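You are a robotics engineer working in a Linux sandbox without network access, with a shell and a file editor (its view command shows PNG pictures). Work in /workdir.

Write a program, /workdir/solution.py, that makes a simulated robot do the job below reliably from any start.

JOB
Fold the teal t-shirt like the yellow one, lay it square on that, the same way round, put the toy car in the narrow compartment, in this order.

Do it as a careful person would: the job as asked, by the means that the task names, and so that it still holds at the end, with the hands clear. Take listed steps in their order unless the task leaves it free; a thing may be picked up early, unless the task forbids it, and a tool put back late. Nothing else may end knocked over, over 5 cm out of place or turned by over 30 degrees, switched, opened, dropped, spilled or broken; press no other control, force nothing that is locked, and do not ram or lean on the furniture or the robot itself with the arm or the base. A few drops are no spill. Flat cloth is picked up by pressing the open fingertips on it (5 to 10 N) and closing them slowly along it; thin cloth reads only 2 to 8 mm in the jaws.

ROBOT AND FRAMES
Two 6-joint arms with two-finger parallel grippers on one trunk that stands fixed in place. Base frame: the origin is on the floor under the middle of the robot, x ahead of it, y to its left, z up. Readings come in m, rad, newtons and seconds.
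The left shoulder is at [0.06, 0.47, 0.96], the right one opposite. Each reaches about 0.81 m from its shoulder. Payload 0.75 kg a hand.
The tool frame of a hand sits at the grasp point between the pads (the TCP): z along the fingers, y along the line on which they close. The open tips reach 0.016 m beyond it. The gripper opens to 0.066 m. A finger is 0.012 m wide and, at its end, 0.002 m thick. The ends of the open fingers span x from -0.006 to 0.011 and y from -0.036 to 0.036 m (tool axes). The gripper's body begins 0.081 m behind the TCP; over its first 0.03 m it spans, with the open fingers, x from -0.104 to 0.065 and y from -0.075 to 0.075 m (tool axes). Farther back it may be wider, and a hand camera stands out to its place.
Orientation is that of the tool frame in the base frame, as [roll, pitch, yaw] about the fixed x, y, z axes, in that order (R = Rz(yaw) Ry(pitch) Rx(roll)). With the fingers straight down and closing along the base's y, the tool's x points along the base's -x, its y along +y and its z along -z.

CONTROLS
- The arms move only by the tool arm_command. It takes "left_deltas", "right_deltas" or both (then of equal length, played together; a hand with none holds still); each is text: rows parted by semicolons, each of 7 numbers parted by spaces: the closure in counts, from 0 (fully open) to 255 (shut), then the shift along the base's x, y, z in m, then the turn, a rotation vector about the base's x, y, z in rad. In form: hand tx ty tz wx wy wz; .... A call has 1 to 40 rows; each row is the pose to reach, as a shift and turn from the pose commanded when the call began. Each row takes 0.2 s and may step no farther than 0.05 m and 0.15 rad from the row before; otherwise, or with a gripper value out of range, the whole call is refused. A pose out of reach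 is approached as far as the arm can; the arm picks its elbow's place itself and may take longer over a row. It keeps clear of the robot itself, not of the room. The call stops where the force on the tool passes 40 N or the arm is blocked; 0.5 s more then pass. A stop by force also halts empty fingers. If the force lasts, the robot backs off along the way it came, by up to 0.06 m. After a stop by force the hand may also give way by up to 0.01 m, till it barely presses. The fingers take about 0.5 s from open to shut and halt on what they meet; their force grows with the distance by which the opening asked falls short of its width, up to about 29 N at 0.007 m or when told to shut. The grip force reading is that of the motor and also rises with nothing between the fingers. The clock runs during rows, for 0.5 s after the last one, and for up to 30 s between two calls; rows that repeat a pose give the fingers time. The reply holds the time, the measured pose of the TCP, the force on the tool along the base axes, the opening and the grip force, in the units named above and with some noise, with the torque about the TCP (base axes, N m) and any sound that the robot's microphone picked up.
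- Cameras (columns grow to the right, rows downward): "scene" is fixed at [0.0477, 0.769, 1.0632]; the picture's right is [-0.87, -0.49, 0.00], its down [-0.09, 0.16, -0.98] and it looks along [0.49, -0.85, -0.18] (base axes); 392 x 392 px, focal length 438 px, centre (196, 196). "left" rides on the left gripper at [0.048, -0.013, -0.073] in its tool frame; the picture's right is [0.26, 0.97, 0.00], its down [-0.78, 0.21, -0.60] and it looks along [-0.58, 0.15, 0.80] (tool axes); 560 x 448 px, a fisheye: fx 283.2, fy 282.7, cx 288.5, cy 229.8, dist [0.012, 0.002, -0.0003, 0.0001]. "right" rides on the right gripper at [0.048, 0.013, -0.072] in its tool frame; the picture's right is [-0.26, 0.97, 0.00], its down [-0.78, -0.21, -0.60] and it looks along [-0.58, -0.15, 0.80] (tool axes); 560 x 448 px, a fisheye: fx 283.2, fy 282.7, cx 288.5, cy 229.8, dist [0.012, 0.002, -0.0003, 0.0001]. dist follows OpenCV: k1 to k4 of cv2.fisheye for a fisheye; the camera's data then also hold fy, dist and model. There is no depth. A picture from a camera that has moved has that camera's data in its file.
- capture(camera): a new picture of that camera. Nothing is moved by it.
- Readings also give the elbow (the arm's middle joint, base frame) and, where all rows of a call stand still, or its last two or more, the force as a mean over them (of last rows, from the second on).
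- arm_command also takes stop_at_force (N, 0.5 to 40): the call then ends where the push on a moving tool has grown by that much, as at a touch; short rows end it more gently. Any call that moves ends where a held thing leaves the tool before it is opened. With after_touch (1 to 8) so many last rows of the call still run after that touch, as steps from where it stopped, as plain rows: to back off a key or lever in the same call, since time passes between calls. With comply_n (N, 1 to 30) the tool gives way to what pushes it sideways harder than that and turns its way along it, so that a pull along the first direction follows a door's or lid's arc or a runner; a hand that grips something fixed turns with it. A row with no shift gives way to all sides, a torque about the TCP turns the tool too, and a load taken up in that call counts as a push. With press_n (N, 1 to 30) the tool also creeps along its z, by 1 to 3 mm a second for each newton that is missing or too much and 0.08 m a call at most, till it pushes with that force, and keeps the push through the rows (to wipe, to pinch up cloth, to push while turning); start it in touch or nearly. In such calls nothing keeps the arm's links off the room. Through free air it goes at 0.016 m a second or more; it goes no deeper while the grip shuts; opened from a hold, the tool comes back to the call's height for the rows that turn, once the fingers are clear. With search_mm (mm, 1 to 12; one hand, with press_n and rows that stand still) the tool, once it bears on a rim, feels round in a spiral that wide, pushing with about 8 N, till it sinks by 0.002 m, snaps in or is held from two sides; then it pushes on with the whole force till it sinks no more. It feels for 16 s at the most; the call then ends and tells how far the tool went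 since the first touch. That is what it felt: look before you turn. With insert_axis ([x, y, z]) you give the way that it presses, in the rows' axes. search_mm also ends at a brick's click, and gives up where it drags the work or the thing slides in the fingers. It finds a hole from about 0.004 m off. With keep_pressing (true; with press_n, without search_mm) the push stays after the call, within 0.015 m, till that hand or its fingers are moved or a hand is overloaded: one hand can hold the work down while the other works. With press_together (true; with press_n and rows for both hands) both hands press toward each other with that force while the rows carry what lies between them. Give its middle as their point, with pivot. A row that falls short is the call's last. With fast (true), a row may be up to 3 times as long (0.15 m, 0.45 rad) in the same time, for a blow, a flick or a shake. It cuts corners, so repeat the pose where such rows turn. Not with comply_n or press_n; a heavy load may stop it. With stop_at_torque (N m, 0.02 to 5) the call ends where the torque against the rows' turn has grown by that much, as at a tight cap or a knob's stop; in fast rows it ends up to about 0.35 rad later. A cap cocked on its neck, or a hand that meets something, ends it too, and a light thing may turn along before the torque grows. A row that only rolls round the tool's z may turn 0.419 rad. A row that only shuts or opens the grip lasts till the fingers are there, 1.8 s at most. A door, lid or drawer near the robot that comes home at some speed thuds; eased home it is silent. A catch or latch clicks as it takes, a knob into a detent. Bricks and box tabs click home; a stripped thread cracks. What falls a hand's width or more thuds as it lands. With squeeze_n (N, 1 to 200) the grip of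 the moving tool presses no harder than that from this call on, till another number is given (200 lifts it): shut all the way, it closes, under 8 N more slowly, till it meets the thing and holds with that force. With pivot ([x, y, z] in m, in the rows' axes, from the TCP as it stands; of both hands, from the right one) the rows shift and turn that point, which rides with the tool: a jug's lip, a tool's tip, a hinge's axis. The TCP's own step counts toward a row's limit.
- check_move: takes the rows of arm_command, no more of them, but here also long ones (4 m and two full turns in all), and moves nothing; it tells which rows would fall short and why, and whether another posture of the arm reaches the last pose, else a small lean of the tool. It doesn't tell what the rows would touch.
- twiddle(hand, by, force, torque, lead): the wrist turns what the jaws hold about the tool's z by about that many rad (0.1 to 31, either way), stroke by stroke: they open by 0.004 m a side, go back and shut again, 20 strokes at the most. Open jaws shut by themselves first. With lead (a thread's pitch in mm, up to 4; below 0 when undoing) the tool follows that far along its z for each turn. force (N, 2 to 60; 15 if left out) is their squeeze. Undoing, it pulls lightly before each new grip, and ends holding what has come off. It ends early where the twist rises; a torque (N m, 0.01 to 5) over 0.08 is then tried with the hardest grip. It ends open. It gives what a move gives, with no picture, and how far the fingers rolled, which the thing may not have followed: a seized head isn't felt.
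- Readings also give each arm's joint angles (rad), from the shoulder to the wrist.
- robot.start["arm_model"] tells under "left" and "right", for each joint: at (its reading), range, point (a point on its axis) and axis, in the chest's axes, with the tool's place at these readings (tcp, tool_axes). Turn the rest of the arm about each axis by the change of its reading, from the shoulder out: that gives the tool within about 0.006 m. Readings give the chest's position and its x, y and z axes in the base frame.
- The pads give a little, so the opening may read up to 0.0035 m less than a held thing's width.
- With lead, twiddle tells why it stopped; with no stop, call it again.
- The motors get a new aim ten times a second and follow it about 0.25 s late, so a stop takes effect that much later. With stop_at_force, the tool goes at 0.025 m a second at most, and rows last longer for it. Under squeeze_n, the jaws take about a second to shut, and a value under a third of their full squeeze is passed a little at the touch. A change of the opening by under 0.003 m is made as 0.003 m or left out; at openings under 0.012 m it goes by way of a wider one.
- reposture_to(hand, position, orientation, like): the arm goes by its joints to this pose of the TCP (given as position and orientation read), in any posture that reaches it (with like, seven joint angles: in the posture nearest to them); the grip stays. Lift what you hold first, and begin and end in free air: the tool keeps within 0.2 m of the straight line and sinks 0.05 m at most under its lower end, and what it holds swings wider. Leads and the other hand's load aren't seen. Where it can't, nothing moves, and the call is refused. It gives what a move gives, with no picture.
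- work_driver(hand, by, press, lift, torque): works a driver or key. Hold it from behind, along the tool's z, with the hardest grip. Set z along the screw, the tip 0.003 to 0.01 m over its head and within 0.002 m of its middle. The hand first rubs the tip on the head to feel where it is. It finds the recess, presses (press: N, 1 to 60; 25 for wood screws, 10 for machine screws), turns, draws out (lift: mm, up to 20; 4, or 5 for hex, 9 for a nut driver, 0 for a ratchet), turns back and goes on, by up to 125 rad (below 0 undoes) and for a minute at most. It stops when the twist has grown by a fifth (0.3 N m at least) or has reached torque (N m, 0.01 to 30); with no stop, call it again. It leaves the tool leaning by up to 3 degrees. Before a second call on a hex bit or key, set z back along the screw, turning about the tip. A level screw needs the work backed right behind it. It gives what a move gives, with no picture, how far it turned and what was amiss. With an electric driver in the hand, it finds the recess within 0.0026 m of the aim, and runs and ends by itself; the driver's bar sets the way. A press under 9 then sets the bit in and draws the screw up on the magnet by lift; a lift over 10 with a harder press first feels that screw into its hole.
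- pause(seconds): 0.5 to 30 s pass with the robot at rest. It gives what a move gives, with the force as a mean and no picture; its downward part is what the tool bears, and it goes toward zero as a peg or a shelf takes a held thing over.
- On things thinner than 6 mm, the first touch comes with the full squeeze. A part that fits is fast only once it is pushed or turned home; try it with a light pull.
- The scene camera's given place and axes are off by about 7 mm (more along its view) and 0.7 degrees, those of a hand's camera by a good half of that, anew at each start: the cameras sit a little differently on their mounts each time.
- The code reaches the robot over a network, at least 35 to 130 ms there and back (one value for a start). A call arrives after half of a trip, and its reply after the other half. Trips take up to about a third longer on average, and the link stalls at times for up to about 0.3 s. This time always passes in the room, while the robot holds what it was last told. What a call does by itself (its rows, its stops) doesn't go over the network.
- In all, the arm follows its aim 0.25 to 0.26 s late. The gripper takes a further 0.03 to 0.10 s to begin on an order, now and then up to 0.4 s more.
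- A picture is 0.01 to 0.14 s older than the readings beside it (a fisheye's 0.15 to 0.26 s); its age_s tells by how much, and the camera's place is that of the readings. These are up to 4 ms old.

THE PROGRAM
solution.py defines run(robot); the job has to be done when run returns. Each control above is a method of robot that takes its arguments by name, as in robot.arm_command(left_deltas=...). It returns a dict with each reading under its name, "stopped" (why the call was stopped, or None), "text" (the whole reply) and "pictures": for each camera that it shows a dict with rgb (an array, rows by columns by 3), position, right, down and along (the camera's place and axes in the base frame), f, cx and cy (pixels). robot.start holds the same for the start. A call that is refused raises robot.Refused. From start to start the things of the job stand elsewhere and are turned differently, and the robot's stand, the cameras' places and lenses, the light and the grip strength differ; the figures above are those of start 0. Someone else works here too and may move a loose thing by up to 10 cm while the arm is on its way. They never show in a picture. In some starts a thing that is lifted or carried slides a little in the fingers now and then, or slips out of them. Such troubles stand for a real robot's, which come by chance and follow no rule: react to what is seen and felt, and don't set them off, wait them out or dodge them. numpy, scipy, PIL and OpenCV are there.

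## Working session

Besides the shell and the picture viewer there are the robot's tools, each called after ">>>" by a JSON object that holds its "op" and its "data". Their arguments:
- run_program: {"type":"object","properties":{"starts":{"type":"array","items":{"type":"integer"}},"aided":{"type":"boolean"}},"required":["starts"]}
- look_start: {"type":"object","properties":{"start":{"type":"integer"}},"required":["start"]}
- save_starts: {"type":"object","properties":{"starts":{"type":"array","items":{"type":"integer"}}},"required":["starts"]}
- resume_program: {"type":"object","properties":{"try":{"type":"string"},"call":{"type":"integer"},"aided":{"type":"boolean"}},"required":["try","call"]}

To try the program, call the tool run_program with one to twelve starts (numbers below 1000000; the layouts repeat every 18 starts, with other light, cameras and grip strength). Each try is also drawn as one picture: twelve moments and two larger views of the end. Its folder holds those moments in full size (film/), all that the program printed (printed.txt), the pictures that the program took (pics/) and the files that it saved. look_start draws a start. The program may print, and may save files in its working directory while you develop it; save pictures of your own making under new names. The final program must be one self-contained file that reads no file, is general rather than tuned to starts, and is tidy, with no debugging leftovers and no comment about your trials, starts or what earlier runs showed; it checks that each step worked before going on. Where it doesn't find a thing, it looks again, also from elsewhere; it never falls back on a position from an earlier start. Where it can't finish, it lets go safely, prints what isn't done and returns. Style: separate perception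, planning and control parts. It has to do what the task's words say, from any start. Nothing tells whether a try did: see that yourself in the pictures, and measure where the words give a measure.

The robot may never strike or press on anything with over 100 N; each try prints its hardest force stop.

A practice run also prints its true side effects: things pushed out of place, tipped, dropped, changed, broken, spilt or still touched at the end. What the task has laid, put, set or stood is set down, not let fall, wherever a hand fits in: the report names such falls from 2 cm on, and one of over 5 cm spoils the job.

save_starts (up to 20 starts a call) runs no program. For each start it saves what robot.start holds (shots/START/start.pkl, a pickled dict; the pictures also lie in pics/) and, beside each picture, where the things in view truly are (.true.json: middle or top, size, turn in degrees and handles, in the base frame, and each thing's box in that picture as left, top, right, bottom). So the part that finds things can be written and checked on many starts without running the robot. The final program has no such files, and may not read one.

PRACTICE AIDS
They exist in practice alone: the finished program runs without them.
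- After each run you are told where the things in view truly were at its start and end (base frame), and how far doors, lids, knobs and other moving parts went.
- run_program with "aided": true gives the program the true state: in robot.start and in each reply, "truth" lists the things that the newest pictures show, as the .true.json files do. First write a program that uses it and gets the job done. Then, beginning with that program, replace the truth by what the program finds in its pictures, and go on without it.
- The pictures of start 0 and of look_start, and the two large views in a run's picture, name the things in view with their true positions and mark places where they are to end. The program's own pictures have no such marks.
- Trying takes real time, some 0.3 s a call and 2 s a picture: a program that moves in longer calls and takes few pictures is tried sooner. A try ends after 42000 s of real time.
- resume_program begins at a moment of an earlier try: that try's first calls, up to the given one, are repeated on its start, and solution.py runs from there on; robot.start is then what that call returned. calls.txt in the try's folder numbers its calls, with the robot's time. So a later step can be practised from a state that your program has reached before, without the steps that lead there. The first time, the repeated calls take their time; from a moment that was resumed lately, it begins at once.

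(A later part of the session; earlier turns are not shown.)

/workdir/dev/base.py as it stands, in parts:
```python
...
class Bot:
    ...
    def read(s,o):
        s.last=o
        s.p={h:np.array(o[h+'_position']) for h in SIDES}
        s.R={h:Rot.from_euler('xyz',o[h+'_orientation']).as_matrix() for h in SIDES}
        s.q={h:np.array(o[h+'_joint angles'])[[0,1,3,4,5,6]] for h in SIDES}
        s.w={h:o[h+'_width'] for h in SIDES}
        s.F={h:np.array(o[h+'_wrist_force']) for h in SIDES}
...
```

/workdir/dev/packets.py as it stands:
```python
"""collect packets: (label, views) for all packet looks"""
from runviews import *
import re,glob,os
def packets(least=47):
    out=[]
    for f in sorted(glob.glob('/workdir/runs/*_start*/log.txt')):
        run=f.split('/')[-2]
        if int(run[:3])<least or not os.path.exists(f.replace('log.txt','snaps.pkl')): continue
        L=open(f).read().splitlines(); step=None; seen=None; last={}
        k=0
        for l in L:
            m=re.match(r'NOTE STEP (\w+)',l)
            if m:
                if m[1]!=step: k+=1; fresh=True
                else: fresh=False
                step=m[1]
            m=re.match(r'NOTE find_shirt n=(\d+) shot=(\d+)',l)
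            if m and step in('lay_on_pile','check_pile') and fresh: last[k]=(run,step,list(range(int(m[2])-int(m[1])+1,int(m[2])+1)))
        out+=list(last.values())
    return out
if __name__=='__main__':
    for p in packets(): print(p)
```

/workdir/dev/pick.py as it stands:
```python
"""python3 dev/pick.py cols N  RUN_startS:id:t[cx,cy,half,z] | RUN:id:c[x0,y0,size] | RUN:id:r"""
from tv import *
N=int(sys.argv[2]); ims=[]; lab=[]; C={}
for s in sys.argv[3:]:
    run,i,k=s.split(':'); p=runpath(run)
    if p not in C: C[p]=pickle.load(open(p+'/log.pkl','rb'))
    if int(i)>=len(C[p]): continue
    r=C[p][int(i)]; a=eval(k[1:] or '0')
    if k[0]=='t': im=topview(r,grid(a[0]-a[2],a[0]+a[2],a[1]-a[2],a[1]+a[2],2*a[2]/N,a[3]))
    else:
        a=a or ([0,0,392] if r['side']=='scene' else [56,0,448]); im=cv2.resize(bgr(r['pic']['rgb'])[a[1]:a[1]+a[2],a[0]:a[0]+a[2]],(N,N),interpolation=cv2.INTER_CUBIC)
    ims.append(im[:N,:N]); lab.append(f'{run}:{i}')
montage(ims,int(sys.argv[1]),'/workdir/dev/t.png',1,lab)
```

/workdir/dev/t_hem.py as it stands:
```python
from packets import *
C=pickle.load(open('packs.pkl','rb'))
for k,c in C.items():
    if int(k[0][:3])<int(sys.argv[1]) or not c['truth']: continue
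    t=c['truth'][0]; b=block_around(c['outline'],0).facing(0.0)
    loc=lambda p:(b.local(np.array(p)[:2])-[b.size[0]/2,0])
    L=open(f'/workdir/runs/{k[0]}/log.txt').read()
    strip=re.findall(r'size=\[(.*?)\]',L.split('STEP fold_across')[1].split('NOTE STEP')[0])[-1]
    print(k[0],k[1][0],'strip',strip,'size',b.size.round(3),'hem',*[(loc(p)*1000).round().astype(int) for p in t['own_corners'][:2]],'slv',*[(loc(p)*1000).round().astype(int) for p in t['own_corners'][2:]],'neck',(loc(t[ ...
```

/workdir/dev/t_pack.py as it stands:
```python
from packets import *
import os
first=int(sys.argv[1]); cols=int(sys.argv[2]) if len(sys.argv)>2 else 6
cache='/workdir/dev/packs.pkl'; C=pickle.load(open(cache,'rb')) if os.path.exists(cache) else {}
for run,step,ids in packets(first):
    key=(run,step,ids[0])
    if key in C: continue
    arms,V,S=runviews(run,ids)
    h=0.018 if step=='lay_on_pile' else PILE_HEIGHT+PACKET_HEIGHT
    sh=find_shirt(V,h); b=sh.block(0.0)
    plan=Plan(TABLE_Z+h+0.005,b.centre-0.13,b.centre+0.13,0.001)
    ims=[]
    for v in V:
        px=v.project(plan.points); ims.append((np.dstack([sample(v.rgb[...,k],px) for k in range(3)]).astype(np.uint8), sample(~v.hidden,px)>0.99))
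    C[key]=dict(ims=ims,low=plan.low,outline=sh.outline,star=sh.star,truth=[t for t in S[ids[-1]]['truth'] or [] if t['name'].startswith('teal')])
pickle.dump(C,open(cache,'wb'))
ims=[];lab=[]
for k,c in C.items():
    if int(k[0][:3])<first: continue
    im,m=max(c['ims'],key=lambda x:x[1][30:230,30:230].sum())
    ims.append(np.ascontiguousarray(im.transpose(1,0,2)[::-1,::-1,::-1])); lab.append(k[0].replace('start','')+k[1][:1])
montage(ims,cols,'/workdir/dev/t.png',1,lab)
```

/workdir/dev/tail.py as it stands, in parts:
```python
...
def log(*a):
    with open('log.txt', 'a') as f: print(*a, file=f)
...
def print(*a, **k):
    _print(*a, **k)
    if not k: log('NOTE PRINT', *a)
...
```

```bash
cd /workdir; for r in runs/055*; do [ $r = runs/055_start58 ] && continue; echo == $(basename $r); grep -E "NOTE (folded_edge|packet_fault|SCOOP|STOP|PRINT)" $r/log.txt | sed 's/NOTE //' | cut -c1-150; done; python3 dev/t_span.py 55; ls -la runs/055_start58; cd dev; python3 t_pack.py 55; python3 t_hem.py 55
```

```text
== 055_start56
folded_edge [80 84 85 85 85 85 84 82 82 82 81 79 77 77 74 72]
SCOOP {'left': (0.0037, [0.384, 0.201, 0.747]), 'right': (0.0089, [0.37, 0.108, 0.747])}
packet_fault None size=[0.193 0.173] star=[-0.022  0.001] out=0.004 creases=49
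packet_fault None size=[0.193 0.173] star=[-0.024  0.001] out=0.004 creases=49
SCOOP {'left': (0.0092, [0.499, 0.174, 0.751]), 'right': (0.0056, [0.495, 0.072, 0.751])}
packet_fault None size=[0.185 0.173] star=[-0.023  0.002] out=0.002 creases=0
PRINT undone []
== 055_start60
folded_edge [63 66 67 69 72 74 75 76 76 76 77 78 77 79 80 79]
SCOOP {'left': (0.0051, [0.337, 0.213, 0.747]), 'right': (0.0035, [0.315, 0.097, 0.743])}
packet_fault None size=[0.199 0.198] star=[-0.016 -0.008] out=0.004 creases=40
packet_fault None size=[0.201 0.196] star=[-0.023 -0.006] out=0.003 creases=27
SCOOP {'left': (0.0062, [0.508, 0.178, 0.75]), 'right': (0.0069, [0.509, 0.074, 0.75])}
packet_fault None size=[0.193 0.184] star=[-0.023 -0.009] out=0.001 creases=0
PRINT Trouble in stow_car: the car was not caught
PRINT undone []
== 055_start61
folded_edge [84 86 85 87 88 88 89 88 86 83 81 78 76 73 71 70]
SCOOP {'left': (0.0046, [0.388, 0.209, 0.744]), 'right': (0.0049, [0.373, 0.115, 0.745])}
packet_fault None size=[0.196 0.171] star=[-0.011 -0.002] out=0.002 creases=28
packet_fault None size=[0.196 0.172] star=[-0.013 -0.001] out=0.002 creases=2
SCOOP {'left': (0.0057, [0.499, 0.187, 0.746]), 'right': (0.0076, [0.505, 0.081, 0.752])}
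packet_fault None size=[0.185 0.184] star=[-0.011  0.003] out=0.002 creases=0
PRINT undone []
== 055_start63
folded_edge [69 72 75 76 74 75 74 73 72 71 72 72 70 69 69 68]
SCOOP {'left': (0.0045, [0.378, 0.202, 0.748]), 'right': (0.0045, [0.361, 0.11, 0.747])}
packet_fault None size=[0.191 0.17 ] star=[-0.03 -0.  ] out=0.002 creases=0
packet_fault None size=[0.19 0.17] star=[-0.031  0.   ] out=0.002 creases=0
SCOOP {'left': (0.0077, [0.492, 0.179, 0.749]), 'right': (0.0077, [0.493, 0.076, 0.75])}
packet_fault None size=[0.186 0.174] star=[-0.03   0.001] out=0.002 creases=0
PRINT undone []
== 055_start64
folded_edge [82 84 85 85 85 83 83 84 84 83 82 81 79 76 76 73]
SCOOP {'left': (0.0046, [0.443, 0.215, 0.747]), 'right': (0.005, [0.424, 0.114, 0.747])}
packet_fault None size=[0.193 0.187] star=[-0.014 -0.001] out=0.002 creases=0
packet_fault None size=[0.194 0.187] star=[-0.015 -0.001] out=0.002 creases=0
SCOOP {'left': (0.0096, [0.502, 0.173, 0.75]), 'right': (0.0069, [0.494, 0.074, 0.75])}
packet_fault None size=[0.187 0.191] star=[-0.014  0.002] out=0.005 creases=0
PRINT undone []
== 055_start65
folded_edge [73 75 78 79 80 80 81 80 80 81 82 81 81 80 79 79]
SCOOP {'left': (0.004, [0.445, 0.22, 0.747]), 'right': (0.0048, [0.421, 0.117, 0.75])}
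packet_fault None size=[0.188 0.175] star=[-0.023  0.006] out=0.002 creases=91
STOP 256.3 stopped in row 4 (right hand): the held thing left the tool; the commanded pose is now the measured one
PRINT Trouble in lay_on_pile: the right hand lost its hold
packet_fault None size=[0.189 0.175] star=[-0.024  0.006] out=0.002 creases=45
packet_fault None size=[0.189 0.175] star=[-0.023  0.006] out=0.002 creases=72
SCOOP {'left': (0.01, [0.515, 0.173, 0.749]), 'right': (0.0076, [0.506, 0.069, 0.75])}
packet_fault None size=[0.179 0.179] star=[-0.025  0.007] out=0.003 creases=0
PRINT undone []
== 055_start67
folded_edge [71 75 79 80 81 81 82 84 82 82 80 80 80 78 78 79]
SCOOP {'left': (0.0042, [0.426, 0.212, 0.748]), 'right': (0.0042, [0.41, 0.109, 0.751])}
packet_fault None size=[0.193 0.191] star=[-0.021 -0.009] out=0.005 creases=0
packet_fault None size=[0.193 0.191] star=[-0.022 -0.01 ] out=0.006 creases=0
SCOOP {'left': (0.0071, [0.496, 0.175, 0.75]), 'right': (0.0063, [0.499, 0.071, 0.752])}
packet_fault None size=[0.19  0.186] star=[-0.021 -0.005] out=0.004 creases=0
PRINT undone []
== 055_start68
folded_edge [85 88 91 94 94 93 92 93 92 92 89 88 87 86 84 83]
SCOOP {'left': (0.0056, [0.339, 0.215, 0.745]), 'right': (0.0042, [0.318, 0.11, 0.743])}
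packet_fault None size=[0.192 0.188] star=[-0.019  0.   ] out=0.008 creases=0
packet_fault None size=[0.193 0.19 ] star=[-0.023  0.005] out=0.007 creases=0
SCOOP {'left': (0.0073, [0.493, 0.175, 0.748]), 'right': (0.0073, [0.492, 0.072, 0.746])}
packet_fault None size=[0.18  0.177] star=[-0.021  0.002] out=0.004 creases=0
PRINT undone []
== 055_start69
folded_edge [71 73 74 74 75 74 74 73 73 73 73 73 72 72 71 70]
SCOOP {'left': (0.0047, [0.34, 0.208, 0.747]), 'right': (0.0082, [0.322, 0.105, 0.746])}
packet_fault None size=[0.201 0.179] star=[-0.027 -0.001] out=0.002 creases=0
packet_fault None size=[0.193 0.183] star=[-0.028 -0.002] out=0.004 creases=0
SCOOP {'left': (0.0078, [0.5, 0.176, 0.749]), 'right': (0.0048, [0.495, 0.071, 0.75])}
packet_fault None size=[0.188 0.179] star=[-0.029 -0.003] out=0.004 creases=0
PRINT undone []
== 055_start70
folded_edge [62 68 71 74 76 77 77 79 79 78 78 76 76 74 72 73]
SCOOP {'left': (0.0049, [0.347, 0.213, 0.746]), 'right': (0.0046, [0.318, 0.112, 0.749])}
packet_fault None size=[0.194 0.191] star=[-0.011 -0.011] out=0.007 creases=7
packet_fault None size=[0.194 0.19 ] star=[-0.015 -0.009] out=0.007 creases=113
SCOOP {'left': (0.0046, [0.5, 0.177, 0.745]), 'right': (0.0063, [0.501, 0.074, 0.754])}
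packet_fault None size=[0.195 0.193] star=[-0.017 -0.005] out=0.003 creases=0
PRINT undone []
== 055_start71
folded_edge [104 103 102 100  98  96  93  90  86  83  80  77  74  70  67  65]
SCOOP {'left': (0.0034, [0.393, 0.218, 0.749]), 'right': (0.0086, [0.368, 0.133, 0.751])}
packet_fault None size=[0.206 0.163] star=[-0.018 -0.003] out=0.002 creases=108
packet_fault None size=[0.205 0.164] star=[-0.021 -0.003] out=0.002 creases=60
SCOOP {'left': (0.0075, [0.513, 0.176, 0.75]), 'right': (0.0086, [0.51, 0.075, 0.753])}
packet_fault None size=[0.192 0.172] star=[-0.016 -0.002] out=0.002 creases=0
PRINT undone []
055_start56  span 0.332 L [0.097 0.337] R [0.097 0.005] 0.0037 0.0022 [0.307 0.383] fit=1.00 tip [0.607 0.244 0.744] xnear 0.298
055_start60  span 0.324 L [0.095 0.339] R [0.095 0.016] 0.0025 0.0023 [0.315 0.385] fit=0.97 tip [0.582 0.204 0.745] xnear 0.270
055_start61  span 0.327 L [0.093 0.338] R [0.088 0.011] 0.003 0.0027 [0.304 0.375] fit=1.00 tip [0.601 0.24  0.745] xnear 0.295
055_start63  span 0.331 L [0.093 0.34 ] R [0.092 0.009] 0.0032 0.0022 [0.301 0.381] fit=1.00 tip [0.586 0.246 0.747] xnear 0.291
055_start64  span 0.333 L [0.095 0.345] R [0.104 0.012] 0.0026 0.0022 [0.305 0.373] fit=1.00 tip [0.658 0.219 0.75 ] xnear 0.346
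055_start65  span 0.340 L [0.099 0.345] R [0.094 0.005] 0.003 0.0022 [0.307 0.384] fit=0.99 tip [0.705 0.225 0.742] xnear 0.349
055_start67  span 0.334 L [0.1   0.343] R [0.086 0.009] 0.0027 0.0023 [0.31  0.387] fit=0.95 tip [0.655 0.228 0.746] xnear 0.344
055_start68  span 0.325 L [0.094 0.336] R [0.102 0.012] 0.0028 0.0021 [0.318 0.388] fit=0.94 tip [0.578 0.211 0.753] xnear 0.270
055_start69  span 0.334 L [0.1   0.338] R [0.101 0.004] 0.0047 0.0025 [0.306 0.382] fit=1.00 tip [0.561 0.255 0.746] xnear 0.269
055_start70  span 0.324 L [0.095 0.338] R [0.092 0.014] 0.0024 0.0021 [0.302 0.375] fit=1.00 tip [0.568 0.221 0.744] xnear 0.269
055_start71  span 0.344 L [0.096 0.347] R [0.092 0.003] 0.0023 0.0017 [0.294 0.391] fit=1.00 tip [0.587 0.253 0.748] xnear 0.296
total 452032
drwxr-xr-x   4 agent agent      4096 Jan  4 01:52 .
drwxr-xr-x 117 agent agent      4096 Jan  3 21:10 ..
-rw-r--r--   1 agent agent     64912 Jan  1  1970 calls.txt
drwxr-xr-x   2 agent agent      4096 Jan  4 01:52 film
-rw-r--r--   1 agent agent   1097173 Jan  1  1970 film.png
-rw-r--r--   1 agent agent 459635930 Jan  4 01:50 log.pkl
-rw-r--r--   1 agent agent    368332 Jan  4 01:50 log.txt
drwxr-xr-x   2 agent agent     36864 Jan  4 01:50 pics
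-rw-r--r--   1 agent agent      4290 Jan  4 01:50 printed.txt
-rw-r--r--   1 agent agent   1535830 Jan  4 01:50 snaps.pkl
-rw-r--r--   1 agent agent    102458 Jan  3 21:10 solution.py
055_start56 l strip 0.147 0.381 size [0.193 0.173] hem [-35  11] [-36   0] slv [-77  35] [-133   -3] neck [-3  4] top 0.041
055_start56 c strip 0.147 0.381 size [0.185 0.173] hem [-26  10] [-34  -5] slv [-71  38] [-126   -4] neck [3 5] top 0.043
055_start60 l strip 0.161 0.384 size [0.199 0.198] hem [-43  19] [-50   3] slv [-105   -2] [-118   14] neck [ 0 10] top 0.043
055_start60 c strip 0.161 0.384 size [0.193 0.184] hem [-43  11] [-50  -7] slv [-102   -5] [-123    5] neck [ 0 -2] top 0.052
055_start61 l strip 0.15  0.376 size [0.196 0.171] hem [-43  18] [-62 -16] slv [-71  36] [-127   15] neck [-9 36] top 0.048
055_start61 c strip 0.15  0.376 size [0.185 0.184] hem [-34  24] [-65 -17] slv [-63  33] [-120   16] neck [-5 30] top 0.047
055_start63 l strip 0.144 0.381 size [0.191 0.17 ] hem [-47  40] [-35  -5] slv [-79  38] [-130   21] neck [-11  -4] top 0.043
055_start63 c strip 0.144 0.381 size [0.186 0.174] hem [-39  37] [-32  -2] slv [-75  47] [-125   26] neck [-9 -1] top 0.045
055_start64 l strip 0.156 0.376 size [0.193 0.187] hem [-60  42] [-48  -8] slv [-76  16] [-122   13] neck [-11  25] top 0.046
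055_start64 c strip 0.156 0.376 size [0.187 0.191] hem [-52  45] [-51  -5] slv [-71  19] [-118   17] neck [-5 23] top 0.050
055_start65 l strip 0.155 0.386 size [0.188 0.175] hem [-43  47] [-24 -13] slv [-59   9] [-119    4] neck [-6 -9] top 0.045
055_start65 c strip 0.155 0.386 size [0.179 0.179] hem [-43  55] [-25  -6] slv [-55  18] [-117   15] neck [ 1 12] top 0.048
055_start67 l strip 0.156 0.387 size [0.193 0.191] hem [-34  19] [-42  -4] slv [-105   -3] [-113   18] neck [ 0 10] top 0.040
055_start67 c strip 0.156 0.387 size [0.19  0.186] hem [-25  20] [-42  -2] slv [-105   -5] [-105   16] neck [1 9] top 0.040
055_start68 l strip 0.15  0.387 size [0.192 0.188] hem [-39  13] [-37  17] slv [-81   3] [-134    7] neck [-1 24] top 0.048
055_start68 c strip 0.15  0.387 size [0.18  0.177] hem [-25   8] [-30  10] slv [-78  -1] [-125   11] neck [-5 15] top 0.049
055_start69 l strip 0.15  0.379 size [0.201 0.179] hem [-46  27] [-48   5] slv [-94  10] [-119    4] neck [-24   0] top 0.041
055_start69 c strip 0.15  0.379 size [0.188 0.179] hem [-42  24] [-45  10] slv [-106   16] [-122    7] neck [-8 -4] top 0.042
055_start70 l strip 0.152 0.378 size [0.194 0.191] hem [-48  10] [-49  -4] slv [-100   -2] [-118   30] neck [-3 12] top 0.045
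055_start70 c strip 0.152 0.378 size [0.195 0.193] hem [-51   3] [-61 -10] slv [-107   -2] [-119   30] neck [ 1 -1] top 0.046
055_start71 l strip 0.172 0.384 size [0.206 0.163] hem [-51  42] [-49 -37] slv [-101   42] [-141  -31] neck [-25   4] top 0.046
055_start71 c strip 0.172 0.384 size [0.192 0.172] hem [-31  49] [-39 -37] slv [-86  46] [-129  -24] neck [ 6 19] top 0.047
```

View /workdir/dev/t.png

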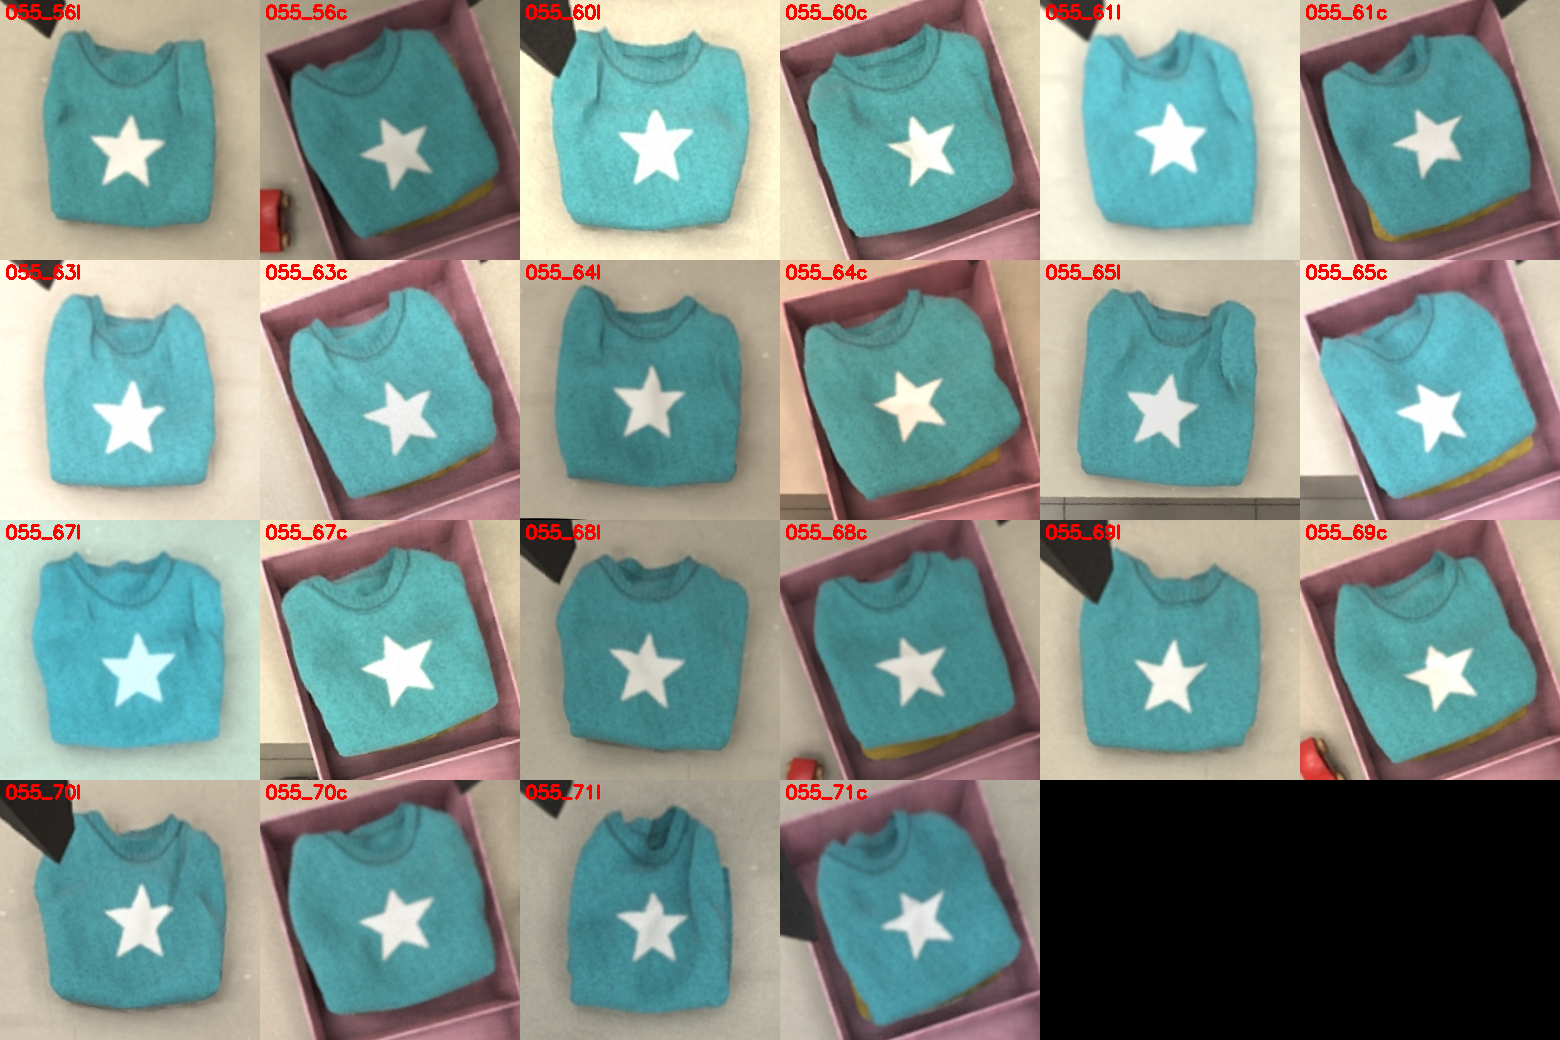

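```bash
cd /workdir; python3 - <<'E'
import re
L=open('runs/055_start58/log.txt').read().split('NOTE STEP ')[2:]
for i,p in enumerate(L[:60]):
    f=lambda pat:re.findall(pat,p)
    print(i,f(r'real=(\d+)')[0],'corner',f(r'corner_to_lift \(array\((.*?)\), (\d+)'),'fits',f(r'fit=(\S+)'),'shut',f(r"SHUT \{'(.).*?': \((\S+),"),'ends',[x[:75] for x in f(r'hanging_ends \((.*?), array')],'shot',f(r'find_shirt n=\d+ shot=(\d+)')[-1:],'star',[x[0] for x in f(r'star=(\S+)')][-1:],[x[:28] for x in f(r'Trouble in spread: (.*)')])
E
```

```text
0 174 corner [('[0.419, 0.44 ]', '81')] fits ['0.76', '0.83', '1.00'] shut [('l', '0.0053'), ('r', '0.0023'), ('l', '0.0025')] ends ['[[0.495, 0.051, 0.927], [0.503, 0.111, 0.931]]'] shot ['20'] star ['['] ['the left hand lost its hold']
1 901 corner [('[0.426, 0.224]', '137')] fits ['0.89', '0.86', '0.64'] shut [('l', '0.0032'), ('r', '0.0023')] ends ['[[0.492, 0.087, 1.035]]'] shot ['29'] star ['N'] ['the shirt has not come to li']
2 1526 corner [('[0.492, 0.18 ]', '62')] fits ['0.84', '0.84', '0.68'] shut [('l', '0.0039'), ('r', '0.0025')] ends ['[[0.444, 0.08, 0.965], [0.531, 0.105, 0.973]]'] shot ['38'] star ['N'] ['the shirt has not come to li']
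3 1969 corner [('[0.363, 0.426]', '97')] fits ['0.79', '0.79'] shut [('l', '0.0032')] ends ['[[0.549, 0.174, 0.922], [0.434, 0.12, 0.938]]'] shot ['43'] star ['N'] ['the right arm does not reach']
4 2115 corner [('[0.384, 0.178]', '114')] fits ['0.76', '0.87'] shut [('l', '0.0039')] ends ['[[0.528, 0.143, 0.935], [0.444, 0.109, 0.939]]'] shot ['47'] star ['N'] ['the right arm does not reach']
5 2239 corner [('[0.579, 0.121]', '84')] fits ['0.86', '0.79', '0.61'] shut [('l', '0.0048'), ('r', '0.0018')] ends ['[[0.41, 0.17, 0.937]]'] shot ['58'] star ['N'] ['the shirt has not come to li']
6 2527 corner [('[0.485, 0.396]', '84')] fits ['0.89', '0.98'] shut [('l', '0.0023')] ends ['[[0.512, 0.185, 0.886], [0.513, 0.091, 0.898]]'] shot ['63'] star ['N'] ['the right arm does not reach']
7 2679 corner [('[0.397, 0.186]', '89')] fits ['0.84', '0.87', '0.82'] shut [('l', '0.0067'), ('r', '0.0025')] ends ['[[0.533, 0.124, 0.97], [0.431, 0.092, 0.974]]'] shot ['74'] star ['N'] ['the shirt has not come to li']
8 3036 corner [('[0.345, 0.371]', '96')] fits ['0.79', '0.81', '0.97'] shut [('l', '0.0051'), ('r', '0.0016')] ends ['[[0.46, 0.119, 0.949], [0.467, 0.079, 0.949]]'] shot ['83'] star ['N'] ['the shirt has not come to li']
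9 3344 corner [('[0.351, 0.39 ]', '98')] fits ['0.90', '0.75', '0.93'] shut [('l', '0.0037'), ('r', '0.0'), ('r', '0.003')] ends ['[[0.476, 0.098, 0.939]]', '[[0.457, 0.084, 0.939]]'] shot ['94'] star ['N'] ['the shirt has not come to li']
10 3729 corner [('[0.54 , 0.016]', '81')] fits ['0.98', '0.73'] shut [('l', '0.003')] ends ['[[0.48, 0.181, 0.905]]'] shot ['96'] star ['N'] ['the right arm does not reach']
11 3872 corner [('[0.38 , 0.189]', '113')] fits ['0.78', '0.81', '1.00'] shut [('l', '0.0028'), ('r', '0.0016')] ends ['[[0.473, 0.151, 0.928], [0.489, 0.088, 0.952]]'] shot ['107'] star ['N'] ['the shirt has not come to li']
12 4157 corner [('[0.623, 0.062]', '83')] fits ['1.00', '0.86'] shut [('l', '0.0023')] ends ['[[0.467, 0.179, 0.9], [0.463, 0.086, 0.9]]'] shot ['109'] star ['N'] ['the right arm does not reach']
13 4305 corner [('[0.343, 0.229]', '123')] fits ['0.78', '0.83'] shut [('l', '0.0057')] ends ['[[0.452, 0.129, 0.926], [0.536, 0.165, 0.93], [0.532, 0.087, 0.942], [0.466'] shot ['113'] star ['N'] ['the right arm does not reach']
14 4410 corner [('[0.563, 0.142]', '78')] fits ['0.84', '0.81'] shut [('l', '0.003')] ends ['[[0.493, 0.038, 1.095]]'] shot ['117'] star ['N'] ['the shirt does not fall open']
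15 4546 corner [('[0.509, 0.223]', '99')] fits ['0.76', '0.75'] shut [('l', '0.0046')] ends ['[[0.419, 0.119, 0.903], [0.508, 0.17, 0.903]]'] shot ['121'] star ['['] ['the right arm does not reach']
16 4675 corner [('[0.503, 0.19 ]', '56')] fits ['0.87', '0.73', '0.59'] shut [('l', '0.0039'), ('r', '0.0'), ('r', '0.0025')] ends ['[[0.514, 0.055, 1.006], [0.513, 0.139, 1.026]]', '[[0.514, 0.054, 1.006], [0.513, 0.139, 1.026]]'] shot ['133'] star ['['] ['the shirt has not come to li']
17 5128 corner [('[0.521, 0.327]', '90')] fits ['0.92', '0.83'] shut [('l', '0.0041'), ('r', '0.0'), ('r', '0.0'), ('r', '0.0')] ends ['[[0.428, 0.097, 0.904]]', '[[0.429, 0.098, 0.904]]', '[[0.429, 0.098, 0.904]]'] shot ['135'] star ['['] ["the shirt's hanging end was "]
18 5506 corner [('[0.435, 0.228]', '65')] fits ['0.81', '0.68', '0.78'] shut [('l', '0.0051'), ('r', '0.0018')] ends ['[[0.471, 0.109, 0.953]]'] shot ['150'] star ['N'] ['the shirt has not come to li']
19 5829 corner [('[0.354, 0.379]', '104')] fits ['0.89', '0.90', '0.68'] shut [('l', '0.0025'), ('r', '0.0016')] ends ['[[0.474, 0.086, 0.985]]'] shot ['159'] star ['N'] ['the shirt has not come to li']
20 6195 corner [('[0.358, 0.357]', '102')] fits ['0.81', '0.83', '0.73'] shut [('l', '0.0035'), ('r', '0.0021')] ends ['[[0.481, 0.07, 0.967]]'] shot ['169'] star ['N'] ['the shirt has not come to li']
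21 6556 corner [('[0.358, 0.364]', '98')] fits ['0.83', '0.79', '0.71'] shut [('l', '0.0035'), ('r', '0.0021')] ends ['[[0.481, 0.071, 0.979]]'] shot ['181'] star ['N'] ['the shirt has not come to li']
22 6885 corner [('[0.358, 0.36 ]', '105')] fits ['0.89', '0.89', '0.74'] shut [('l', '0.0051'), ('r', '0.0023')] ends ['[[0.494, 0.072, 0.986]]'] shot ['193'] star ['N'] ['the shirt has not come to li']
23 7207 corner [('[ 0.342, -0.009]', '137')] fits ['0.84', '0.94', '0.64'] shut [('l', '0.0046'), ('r', '0.0023')] ends ['[[0.456, 0.156, 0.93]]'] shot ['202'] star ['N'] ['the shirt has not come to li']
24 7460 corner [('[0.482, 0.318]', '74')] fits ['0.79', '0.86', '0.77'] shut [('l', '0.0074'), ('r', '0.0'), ('r', '0.0016')] ends ['[[0.511, 0.099, 0.965]]', '[[0.497, 0.114, 0.965]]'] shot ['216'] star ['N'] ['the shirt has not come to li']
25 7806 corner [('[0.617, 0.102]', '72')] fits ['0.90', '1.00'] shut [('l', '0.0044')] ends ['[[0.503, 0.164, 0.891], [0.414, 0.12, 0.911]]'] shot ['221'] star ['N'] ['the right arm does not reach']
26 7973 corner [('[0.365, 0.204]', '101')] fits ['0.76', '0.83', '0.89'] shut [('l', '0.0083'), ('r', '0.0016')] ends ['[[0.484, 0.108, 0.981]]'] shot ['232'] star ['N'] ['the shirt has not come to li']
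27 8286 corner [('[0.602, 0.078]', '75')] fits ['1.00', '0.81'] shut [('l', '0.0046')] ends ['[[0.456, 0.195, 0.895], [0.469, 0.092, 0.899]]'] shot ['234'] star ['N'] ['the right arm does not reach']
28 8436 corner [('[0.41 , 0.283]', '116')] fits ['0.73', '0.84', '0.65'] shut [('l', '0.0039'), ('r', '0.0023')] ends ['[[0.45, 0.078, 0.945], [0.506, 0.092, 0.949]]'] shot ['245'] star ['N'] ['the shirt has not come to li']
29 8758 corner [('[0.345, 0.379]', '134')] fits ['0.79', '0.79', '0.70'] shut [('l', '0.0035'), ('r', '0.0016')] ends ['[[0.458, 0.056, 0.942], [0.505, 0.099, 0.95]]'] shot ['257'] star ['N'] ['the shirt has not come to li']
30 9078 corner [('[0.344, 0.383]', '131')] fits ['0.79', '0.79', '0.66'] shut [('l', '0.0035'), ('r', '0.0023')] ends ['[[0.46, 0.038, 0.956], [0.534, 0.091, 0.956], [0.529, 0.042, 0.96], [0.454,'] shot ['269'] star ['N'] ['the shirt has not come to li']
31 9396 corner [('[0.344, 0.376]', '134')] fits ['0.79', '0.79', '0.64'] shut [('l', '0.0046'), ('r', '0.0023')] ends ['[[0.472, 0.043, 0.949], [0.525, 0.061, 0.953]]'] shot ['281'] star ['N'] ['the shirt has not come to li']
32 9766 corner [('[0.344, 0.384]', '133')] fits ['0.79', '0.79', '0.65'] shut [('l', '0.0053'), ('r', '0.0023')] ends ['[[0.479, 0.058, 0.955]]'] shot ['293'] star ['N'] ['the shirt has not come to li']
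33 10061 corner [('[0.345, 0.371]', '130')] fits ['0.79', '0.79', '0.65'] shut [('l', '0.0048'), ('r', '0.0021')] ends ['[[0.464, 0.053, 0.948], [0.523, 0.062, 0.956]]'] shot ['305'] star ['N'] ['the shirt has not come to li']
34 10358 corner [('[0.348, 0.382]', '132')] fits ['0.79', '0.79', '0.65'] shut [('l', '0.0035'), ('r', '0.0023')] ends ['[[0.471, 0.059, 0.958], [0.536, 0.069, 0.962]]'] shot ['317'] star ['N'] ['the shirt has not come to li']
35 10670 corner [('[0.345, 0.375]', '132')] fits ['0.79', '0.79', '0.64'] shut [('l', '0.0035'), ('r', '0.0025')] ends ['[[0.469, 0.055, 0.956], [0.53, 0.062, 0.96]]'] shot ['329'] star ['N'] ['the shirt has not come to li']
36 10938 corner [('[0.343, 0.372]', '131')] fits ['0.78', '0.79', '0.62'] shut [('l', '0.0035'), ('r', '0.0018')] ends ['[[0.464, 0.06, 0.956], [0.538, 0.074, 0.964]]'] shot ['341'] star ['N'] ['the shirt has not come to li']
37 11249 corner [('[0.347, 0.372]', '132')] fits ['0.79', '0.79', '0.62'] shut [('l', '0.0074'), ('r', '0.0023')] ends ['[[0.476, 0.062, 0.957], [0.54, 0.074, 0.965]]'] shot ['353'] star ['N'] ['the shirt has not come to li']
38 11584 corner [('[0.346, 0.373]', '129')] fits ['0.79', '0.79', '0.64'] shut [('l', '0.0046'), ('r', '0.0023')] ends ['[[0.476, 0.062, 0.952], [0.536, 0.072, 0.956]]'] shot ['365'] star ['N'] ['the shirt has not come to li']
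39 11920 corner [('[0.344, 0.378]', '132')] fits ['0.79', '0.79', '0.60'] shut [('l', '0.0055'), ('r', '0.0023')] ends ['[[0.467, 0.058, 0.958], [0.536, 0.067, 0.966]]'] shot ['377'] star ['N'] ['the shirt has not come to li']
40 12151 corner [('[0.341, 0.373]', '131')] fits ['0.79', '0.79', '0.63'] shut [('l', '0.0037'), ('r', '0.0023')] ends ['[[0.474, 0.057, 0.954], [0.538, 0.066, 0.962]]'] shot ['389'] star ['N'] ['the shirt has not come to li']
41 12379 corner [('[0.346, 0.373]', '131')] fits ['0.79', '0.79', '0.63'] shut [('l', '0.0037'), ('r', '0.0023')] ends ['[[0.474, 0.057, 0.958], [0.537, 0.066, 0.966]]'] shot ['401'] star ['N'] ['the shirt has not come to li']
42 12695 corner [('[0.346, 0.373]', '130')] fits ['0.79', '0.79', '0.63'] shut [('l', '0.0037'), ('r', '0.0023')] ends ['[[0.478, 0.066, 0.957], [0.534, 0.078, 0.965]]'] shot ['413'] star ['N'] ['the shirt has not come to li']
43 13005 corner [('[0.344, 0.374]', '127')] fits ['0.79', '0.79', '0.61'] shut [('l', '0.0076'), ('r', '0.0023')] ends ['[[0.483, 0.048, 0.957], [0.538, 0.072, 0.965]]'] shot ['422'] star ['N'] ['the shirt has not come to li']
44 13266 corner [('[0.342, 0.372]', '128')] fits ['0.79', '0.79', '0.64'] shut [('l', '0.0046'), ('r', '0.0025')] ends ['[[0.461, 0.057, 0.941], [0.529, 0.069, 0.949]]'] shot ['434'] star ['N'] ['the shirt has not come to li']
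45 13546 corner [('[0.343, 0.386]', '128')] fits ['0.79', '0.79', '0.62'] shut [('l', '0.0051'), ('r', '0.0021')] ends ['[[0.464, 0.06, 0.943], [0.541, 0.074, 0.951]]'] shot ['446'] star ['N'] ['the shirt has not come to li']
46 13803 corner [('[0.345, 0.386]', '128')] fits ['0.79', '0.79', '0.64'] shut [('l', '0.0039'), ('r', '0.0023')] ends ['[[0.463, 0.06, 0.949], [0.535, 0.073, 0.953]]'] shot ['458'] star ['N'] ['the shirt has not come to li']
47 14086 corner [('[0.348, 0.379]', '127')] fits ['0.79', '0.79', '0.63'] shut [('l', '0.0071'), ('r', '0.0023')] ends ['[[0.459, 0.048, 0.942], [0.543, 0.085, 0.946]]'] shot ['470'] star ['N'] ['the shirt has not come to li']
48 14358 corner [('[0.342, 0.392]', '132')] fits ['0.79', '0.79', '0.59'] shut [('l', '0.0048'), ('r', '0.0012')] ends ['[[0.472, 0.064, 0.951], [0.537, 0.08, 0.955]]'] shot ['482'] star ['N'] ['the shirt has not come to li']
49 14645 corner [('[0.345, 0.379]', '129')] fits ['0.79', '0.81', '0.79'] shut [('l', '0.0057'), ('r', '0.0'), ('r', '0.0'), ('r', '0.0018')] ends ['[[0.478, 0.061, 0.951], [0.543, 0.073, 0.955]]', '[[0.475, 0.065, 0.951], [0.543, 0.079, 0.955]]', '[[0.475, 0.065, 0.951], [0.543, 0.08, 0.955]]'] shot ['495'] star ['N'] ['the shirt has not come to li']
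50 15090 corner [('[0.341, 0.354]', '133')] fits ['0.90', '0.95', '0.64'] shut [('l', '0.0055'), ('r', '0.0021')] ends ['[[0.498, 0.052, 0.965]]'] shot ['504'] star ['N'] ['the shirt has not come to li']
51 15377 corner [('[ 0.381, -0.034]', '115')] fits ['0.79', '0.79'] shut [('l', '0.0035')] ends ['[[0.48, 0.193, 0.894], [0.489, 0.121, 0.894]]'] shot ['509'] star ['N'] ['the right arm does not reach']
52 15509 corner [('[0.552, 0.171]', '68')] fits ['0.76', '0.87'] shut [('l', '0.0'), ('l', '0.0069')] ends [] shot ['513'] star ['N'] ['the left hand lost its hold']
53 15610 corner [('[0.363, 0.215]', '50')] fits ['0.76', '0.89', '0.95'] shut [('l', '0.0071'), ('r', '0.0021')] ends ['[[0.52, 0.09, 0.931], [0.5, 0.172, 0.947]]'] shot ['522'] star ['N'] ['the shirt has not come to li']
54 15989 corner [('[0.566, 0.097]', '78')] fits ['1.00', '0.79', '0.81'] shut [('l', '0.003'), ('r', '0.0018')] ends ['[[0.432, 0.102, 0.906], [0.485, 0.136, 0.91]]'] shot ['531'] star ['N'] ['the shirt has not come to li']
55 16271 corner [('[0.535, 0.289]', '62')] fits ['0.94', '0.87'] shut [('l', '0.0032'), ('r', '0.0018')] ends ['[[0.476, 0.119, 0.939]]'] shot ['536'] star ['N'] ['the teal shirt is not seen']
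56 16571 corner [] fits [] shut [] ends [] shot [] star [] ['the teal shirt is not seen']
57 16587 corner [] fits [] shut [] ends [] shot [] star [] ['the teal shirt is not seen']
58 16603 corner [] fits [] shut [] ends [] shot [] star [] ['the teal shirt is not seen']
59 16618 corner [] fits [] shut [] ends [] shot [] star [] ['the teal shirt is not seen']
```

```bash
cd /workdir/dev; awk '/STEP spread/{n++} n==1||n==2' ../runs/055_start58/log.txt | sed -n '22,52p' | cut -c1-200; python3 - <<'E' > /tmp/a
import re
L=open('/workdir/runs/055_start58/log.txt').read().split('NOTE STEP ')[2:]
for i in list(range(1,20))+[23,24,25,26,27,28,29,30,51,54,55]:
    print('055_start58:%s:t[0.5,0.19,0.27,0.745]'%re.findall(r'find_shirt n=\d+ shot=(\d+)',L[i])[0])
E
python3 pick.py 6 266 $(cat /tmp/a)
```

```text
  #52 t=90.6 (325s) move right tip=[0.5034 0.0522 0.9184] e=[ 1.1 -1.4 -3.9] eR=[-0.3  0.2 -0.2] w=0.055 m=0.42 F=[-8.4, -14.0, 3.9]
  #53 t=91.8 (335s) _logged_set right tip=[0.504  0.0536 0.9174] e=[ 1.6 -0.1 -4.7] eR=[-0.1  0.6 -0. ] w=0.0023 m=0.42 F=[-2.5, -4.7, 3.5]
NOTE SHUT {'right': (0.0023, [0.504, 0.054, 0.917])}
  #54 t=99.5 (450s) move left tip=[0.35   0.3961 0.7614] e=[ 0.8 -0.7  1.4] eR=[-0.2 -0.3  0. ] w=0.0028 m=0.17 F=[4.6, 0.4, 5.0]
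  #54 t=99.5 (450s) move right tip=[ 0.3476 -0.003   0.7529] e=[-1.6 -3.  -7.1] eR=[-0.9  0.5 -0.2] w=0.0023 m=0.21 F=[12.9, 20.7, -6.2]
  #55 t=100.6 (469s) _logged_set left tip=[0.3485 0.3964 0.7599] e=[-0.7 -0.4 -0.1] eR=[-0.2 -0.2  0. ] w=0.0299 m=0.45 F=[3.2, 0.3, 6.3]
  #56 t=102.0 (488s) move left tip=[0.3481 0.3961 0.8556] e=[-1.2 -0.7 -4.4] eR=[-0.1  0.6 -0. ] w=0.0299 m=0.54 F=[-1.6, 0.5, -9.0]
  #57 t=105.0 (526s) views_of left tip=[0.4175 0.1397 1.101 ] e=[ 0.3  0.6 -3.4] eR=[ 0.2  0.  -0.1] w=0.0658 m=0.25 F=[-18.2, 17.4, -16.1]
  shot 20 left [[0.526, 0.146, 0.741], [0.343, -0.01, 0.753], [0.634, 0.071, 0.748], [0.357, 0.413, 0.742]] [0.565, 0.295, 0.742] 0.777
NOTE find_shirt n=1 shot=20 c=[0.489 0.209] yaw=-0 size=[0.292 0.401] fill=0.62 star=[0.4661 0.223 ] whole=False
NOTE fit_pattern [0.28  0.067] -51 fit=1.00
  #60 t=109.4 (591s) pinch left tip=[0.6077 0.2135 0.7604] e=[-0.5  1.8 -5.8] eR=[0.4 0.2 0.3] w=0.0258 m=0.21 F=[2.7, -2.2, 4.1]
  #61 t=110.6 (608s) move left tip=[0.6081 0.2112 0.7442] e=[ 3.1 -0.4  3.3] eR=[-0.  -0.7  0.4] w=0.026 m=0.18 F=[10.9, -6.0, 10.2]
  #62 t=112.6 (639s) _logged_set left tip=[0.6082 0.2099 0.744 ] e=[ 3.2 -1.7  3.2] eR=[-0.2 -1.  -0. ] w=0.0025 m=0.18 F=[20.2, -10.8, 9.5]
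NOTE SHUT {'left': (0.0025, [0.608, 0.21, 0.744])}
NOTE STOP 119.2 stopped in row 26 (left hand): the held thing left the tool; the commanded pose is now the measured one
  #63 t=119.2 (719s) move left tip=[0.7837 0.2928 1.0918] e=[0. 0. 0.] eR=[0. 0. 0.] w=0.0 m=0.19 F=[-16.0, 4.3, -7.2]
  #63 t=119.2 (719s) move right tip=[ 0.6941 -0.037   1.0607] e=[0. 0. 0.] eR=[0. 0. 0.] w=0.0023 m=0.15 F=[-2.5, -2.1, -0.3]
NOTE PRINT Trouble in spread: the left hand lost its hold
  #64 t=120.2 (732s) _logged_set left tip=[0.7837 0.2927 1.0954] e=[ 0.  -0.1  3.6] eR=[ 0.  -0.3  0. ] w=0.04 m=0.30 F=[-26.3, 6.5, -10.4]
  #65 t=122.0 (751s) move left tip=[0.7782 0.2957 1.2269] e=[-5.5  3.  35.1] eR=[-1.1 -2.7 -0.7] w=0.04 m=0.25 F=[-23.5, 3.7, -9.8]
  #66 t=128.5 (837s) move right tip=[0.4138 0.0383 0.79  ] e=[-2.9  0.1 20. ] eR=[ 0.6 -1.9 -0.3] w=0.0023 m=0.15 F=[-13.4, -20.3, 2.2]
  #67 t=130.3 (868s) _logged_set right tip=[0.4135 0.0376 0.7883] e=[-3.3 -0.5 18.3] eR=[ 0.5 -1.8 -0.3] w=0.0405 m=0.15 F=[-12.7, -18.2, 0.4]
  #68 t=132.1 (892s) move right tip=[0.4143 0.0388 0.9271] e=[-2.5  0.7 17.1] eR=[ 0.4 -1.7 -0.4] w=0.0405 m=0.20 F=[-3.8, -4.9, -5.9]
NOTE STEP spread after call 70 t=136.0 real=901
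  #71 t=137.6 (903s) make_room_for right tip=[ 0.3019 -0.2494  0.9963] e=[ 1.7  0.6 -3.7] eR=[-0.5  0.4 -0.1] w=0.066 m=0.57 F=[10.1, 7.4, 3.4]
  #72 t=139.3 (904s) views_of left tip=[0.4425 0.1788 1.1   ] e=[-0.2 -1.2 -1. ] eR=[-0.   0.3 -0.3] w=0.066 m=0.15 F=[-20.3, 16.4, -16.2]
  shot 21 left [[0.55, 0.171, 0.754], [0.401, 0.023, 0.743], [0.459, 0.118, 0.753], [0.401, 0.048, 0.741]] [0.469, 0.227, 0.742] 0.821
NOTE find_shirt n=1 shot=21 c=[0.457 0.123] yaw=-26 size=[0.147 0.236] fill=0.65 star=None whole=True
  #75 t=142.7 (907s) views_of left tip=[0.4425 0.2303 1.0959] e=[ 1.5 -0.9 -5.1] eR=[0.2 0.7 0. ] w=0.066 m=0.17 F=[21.5, -14.0, 13.1]
  shot 22 left [[0.55, 0.171, 0.754], [0.401, 0.023, 0.743], [0.459, 0.118, 0.753], [0.401, 0.048, 0.741]] [0.469, 0.227, 0.742] 0.821
```

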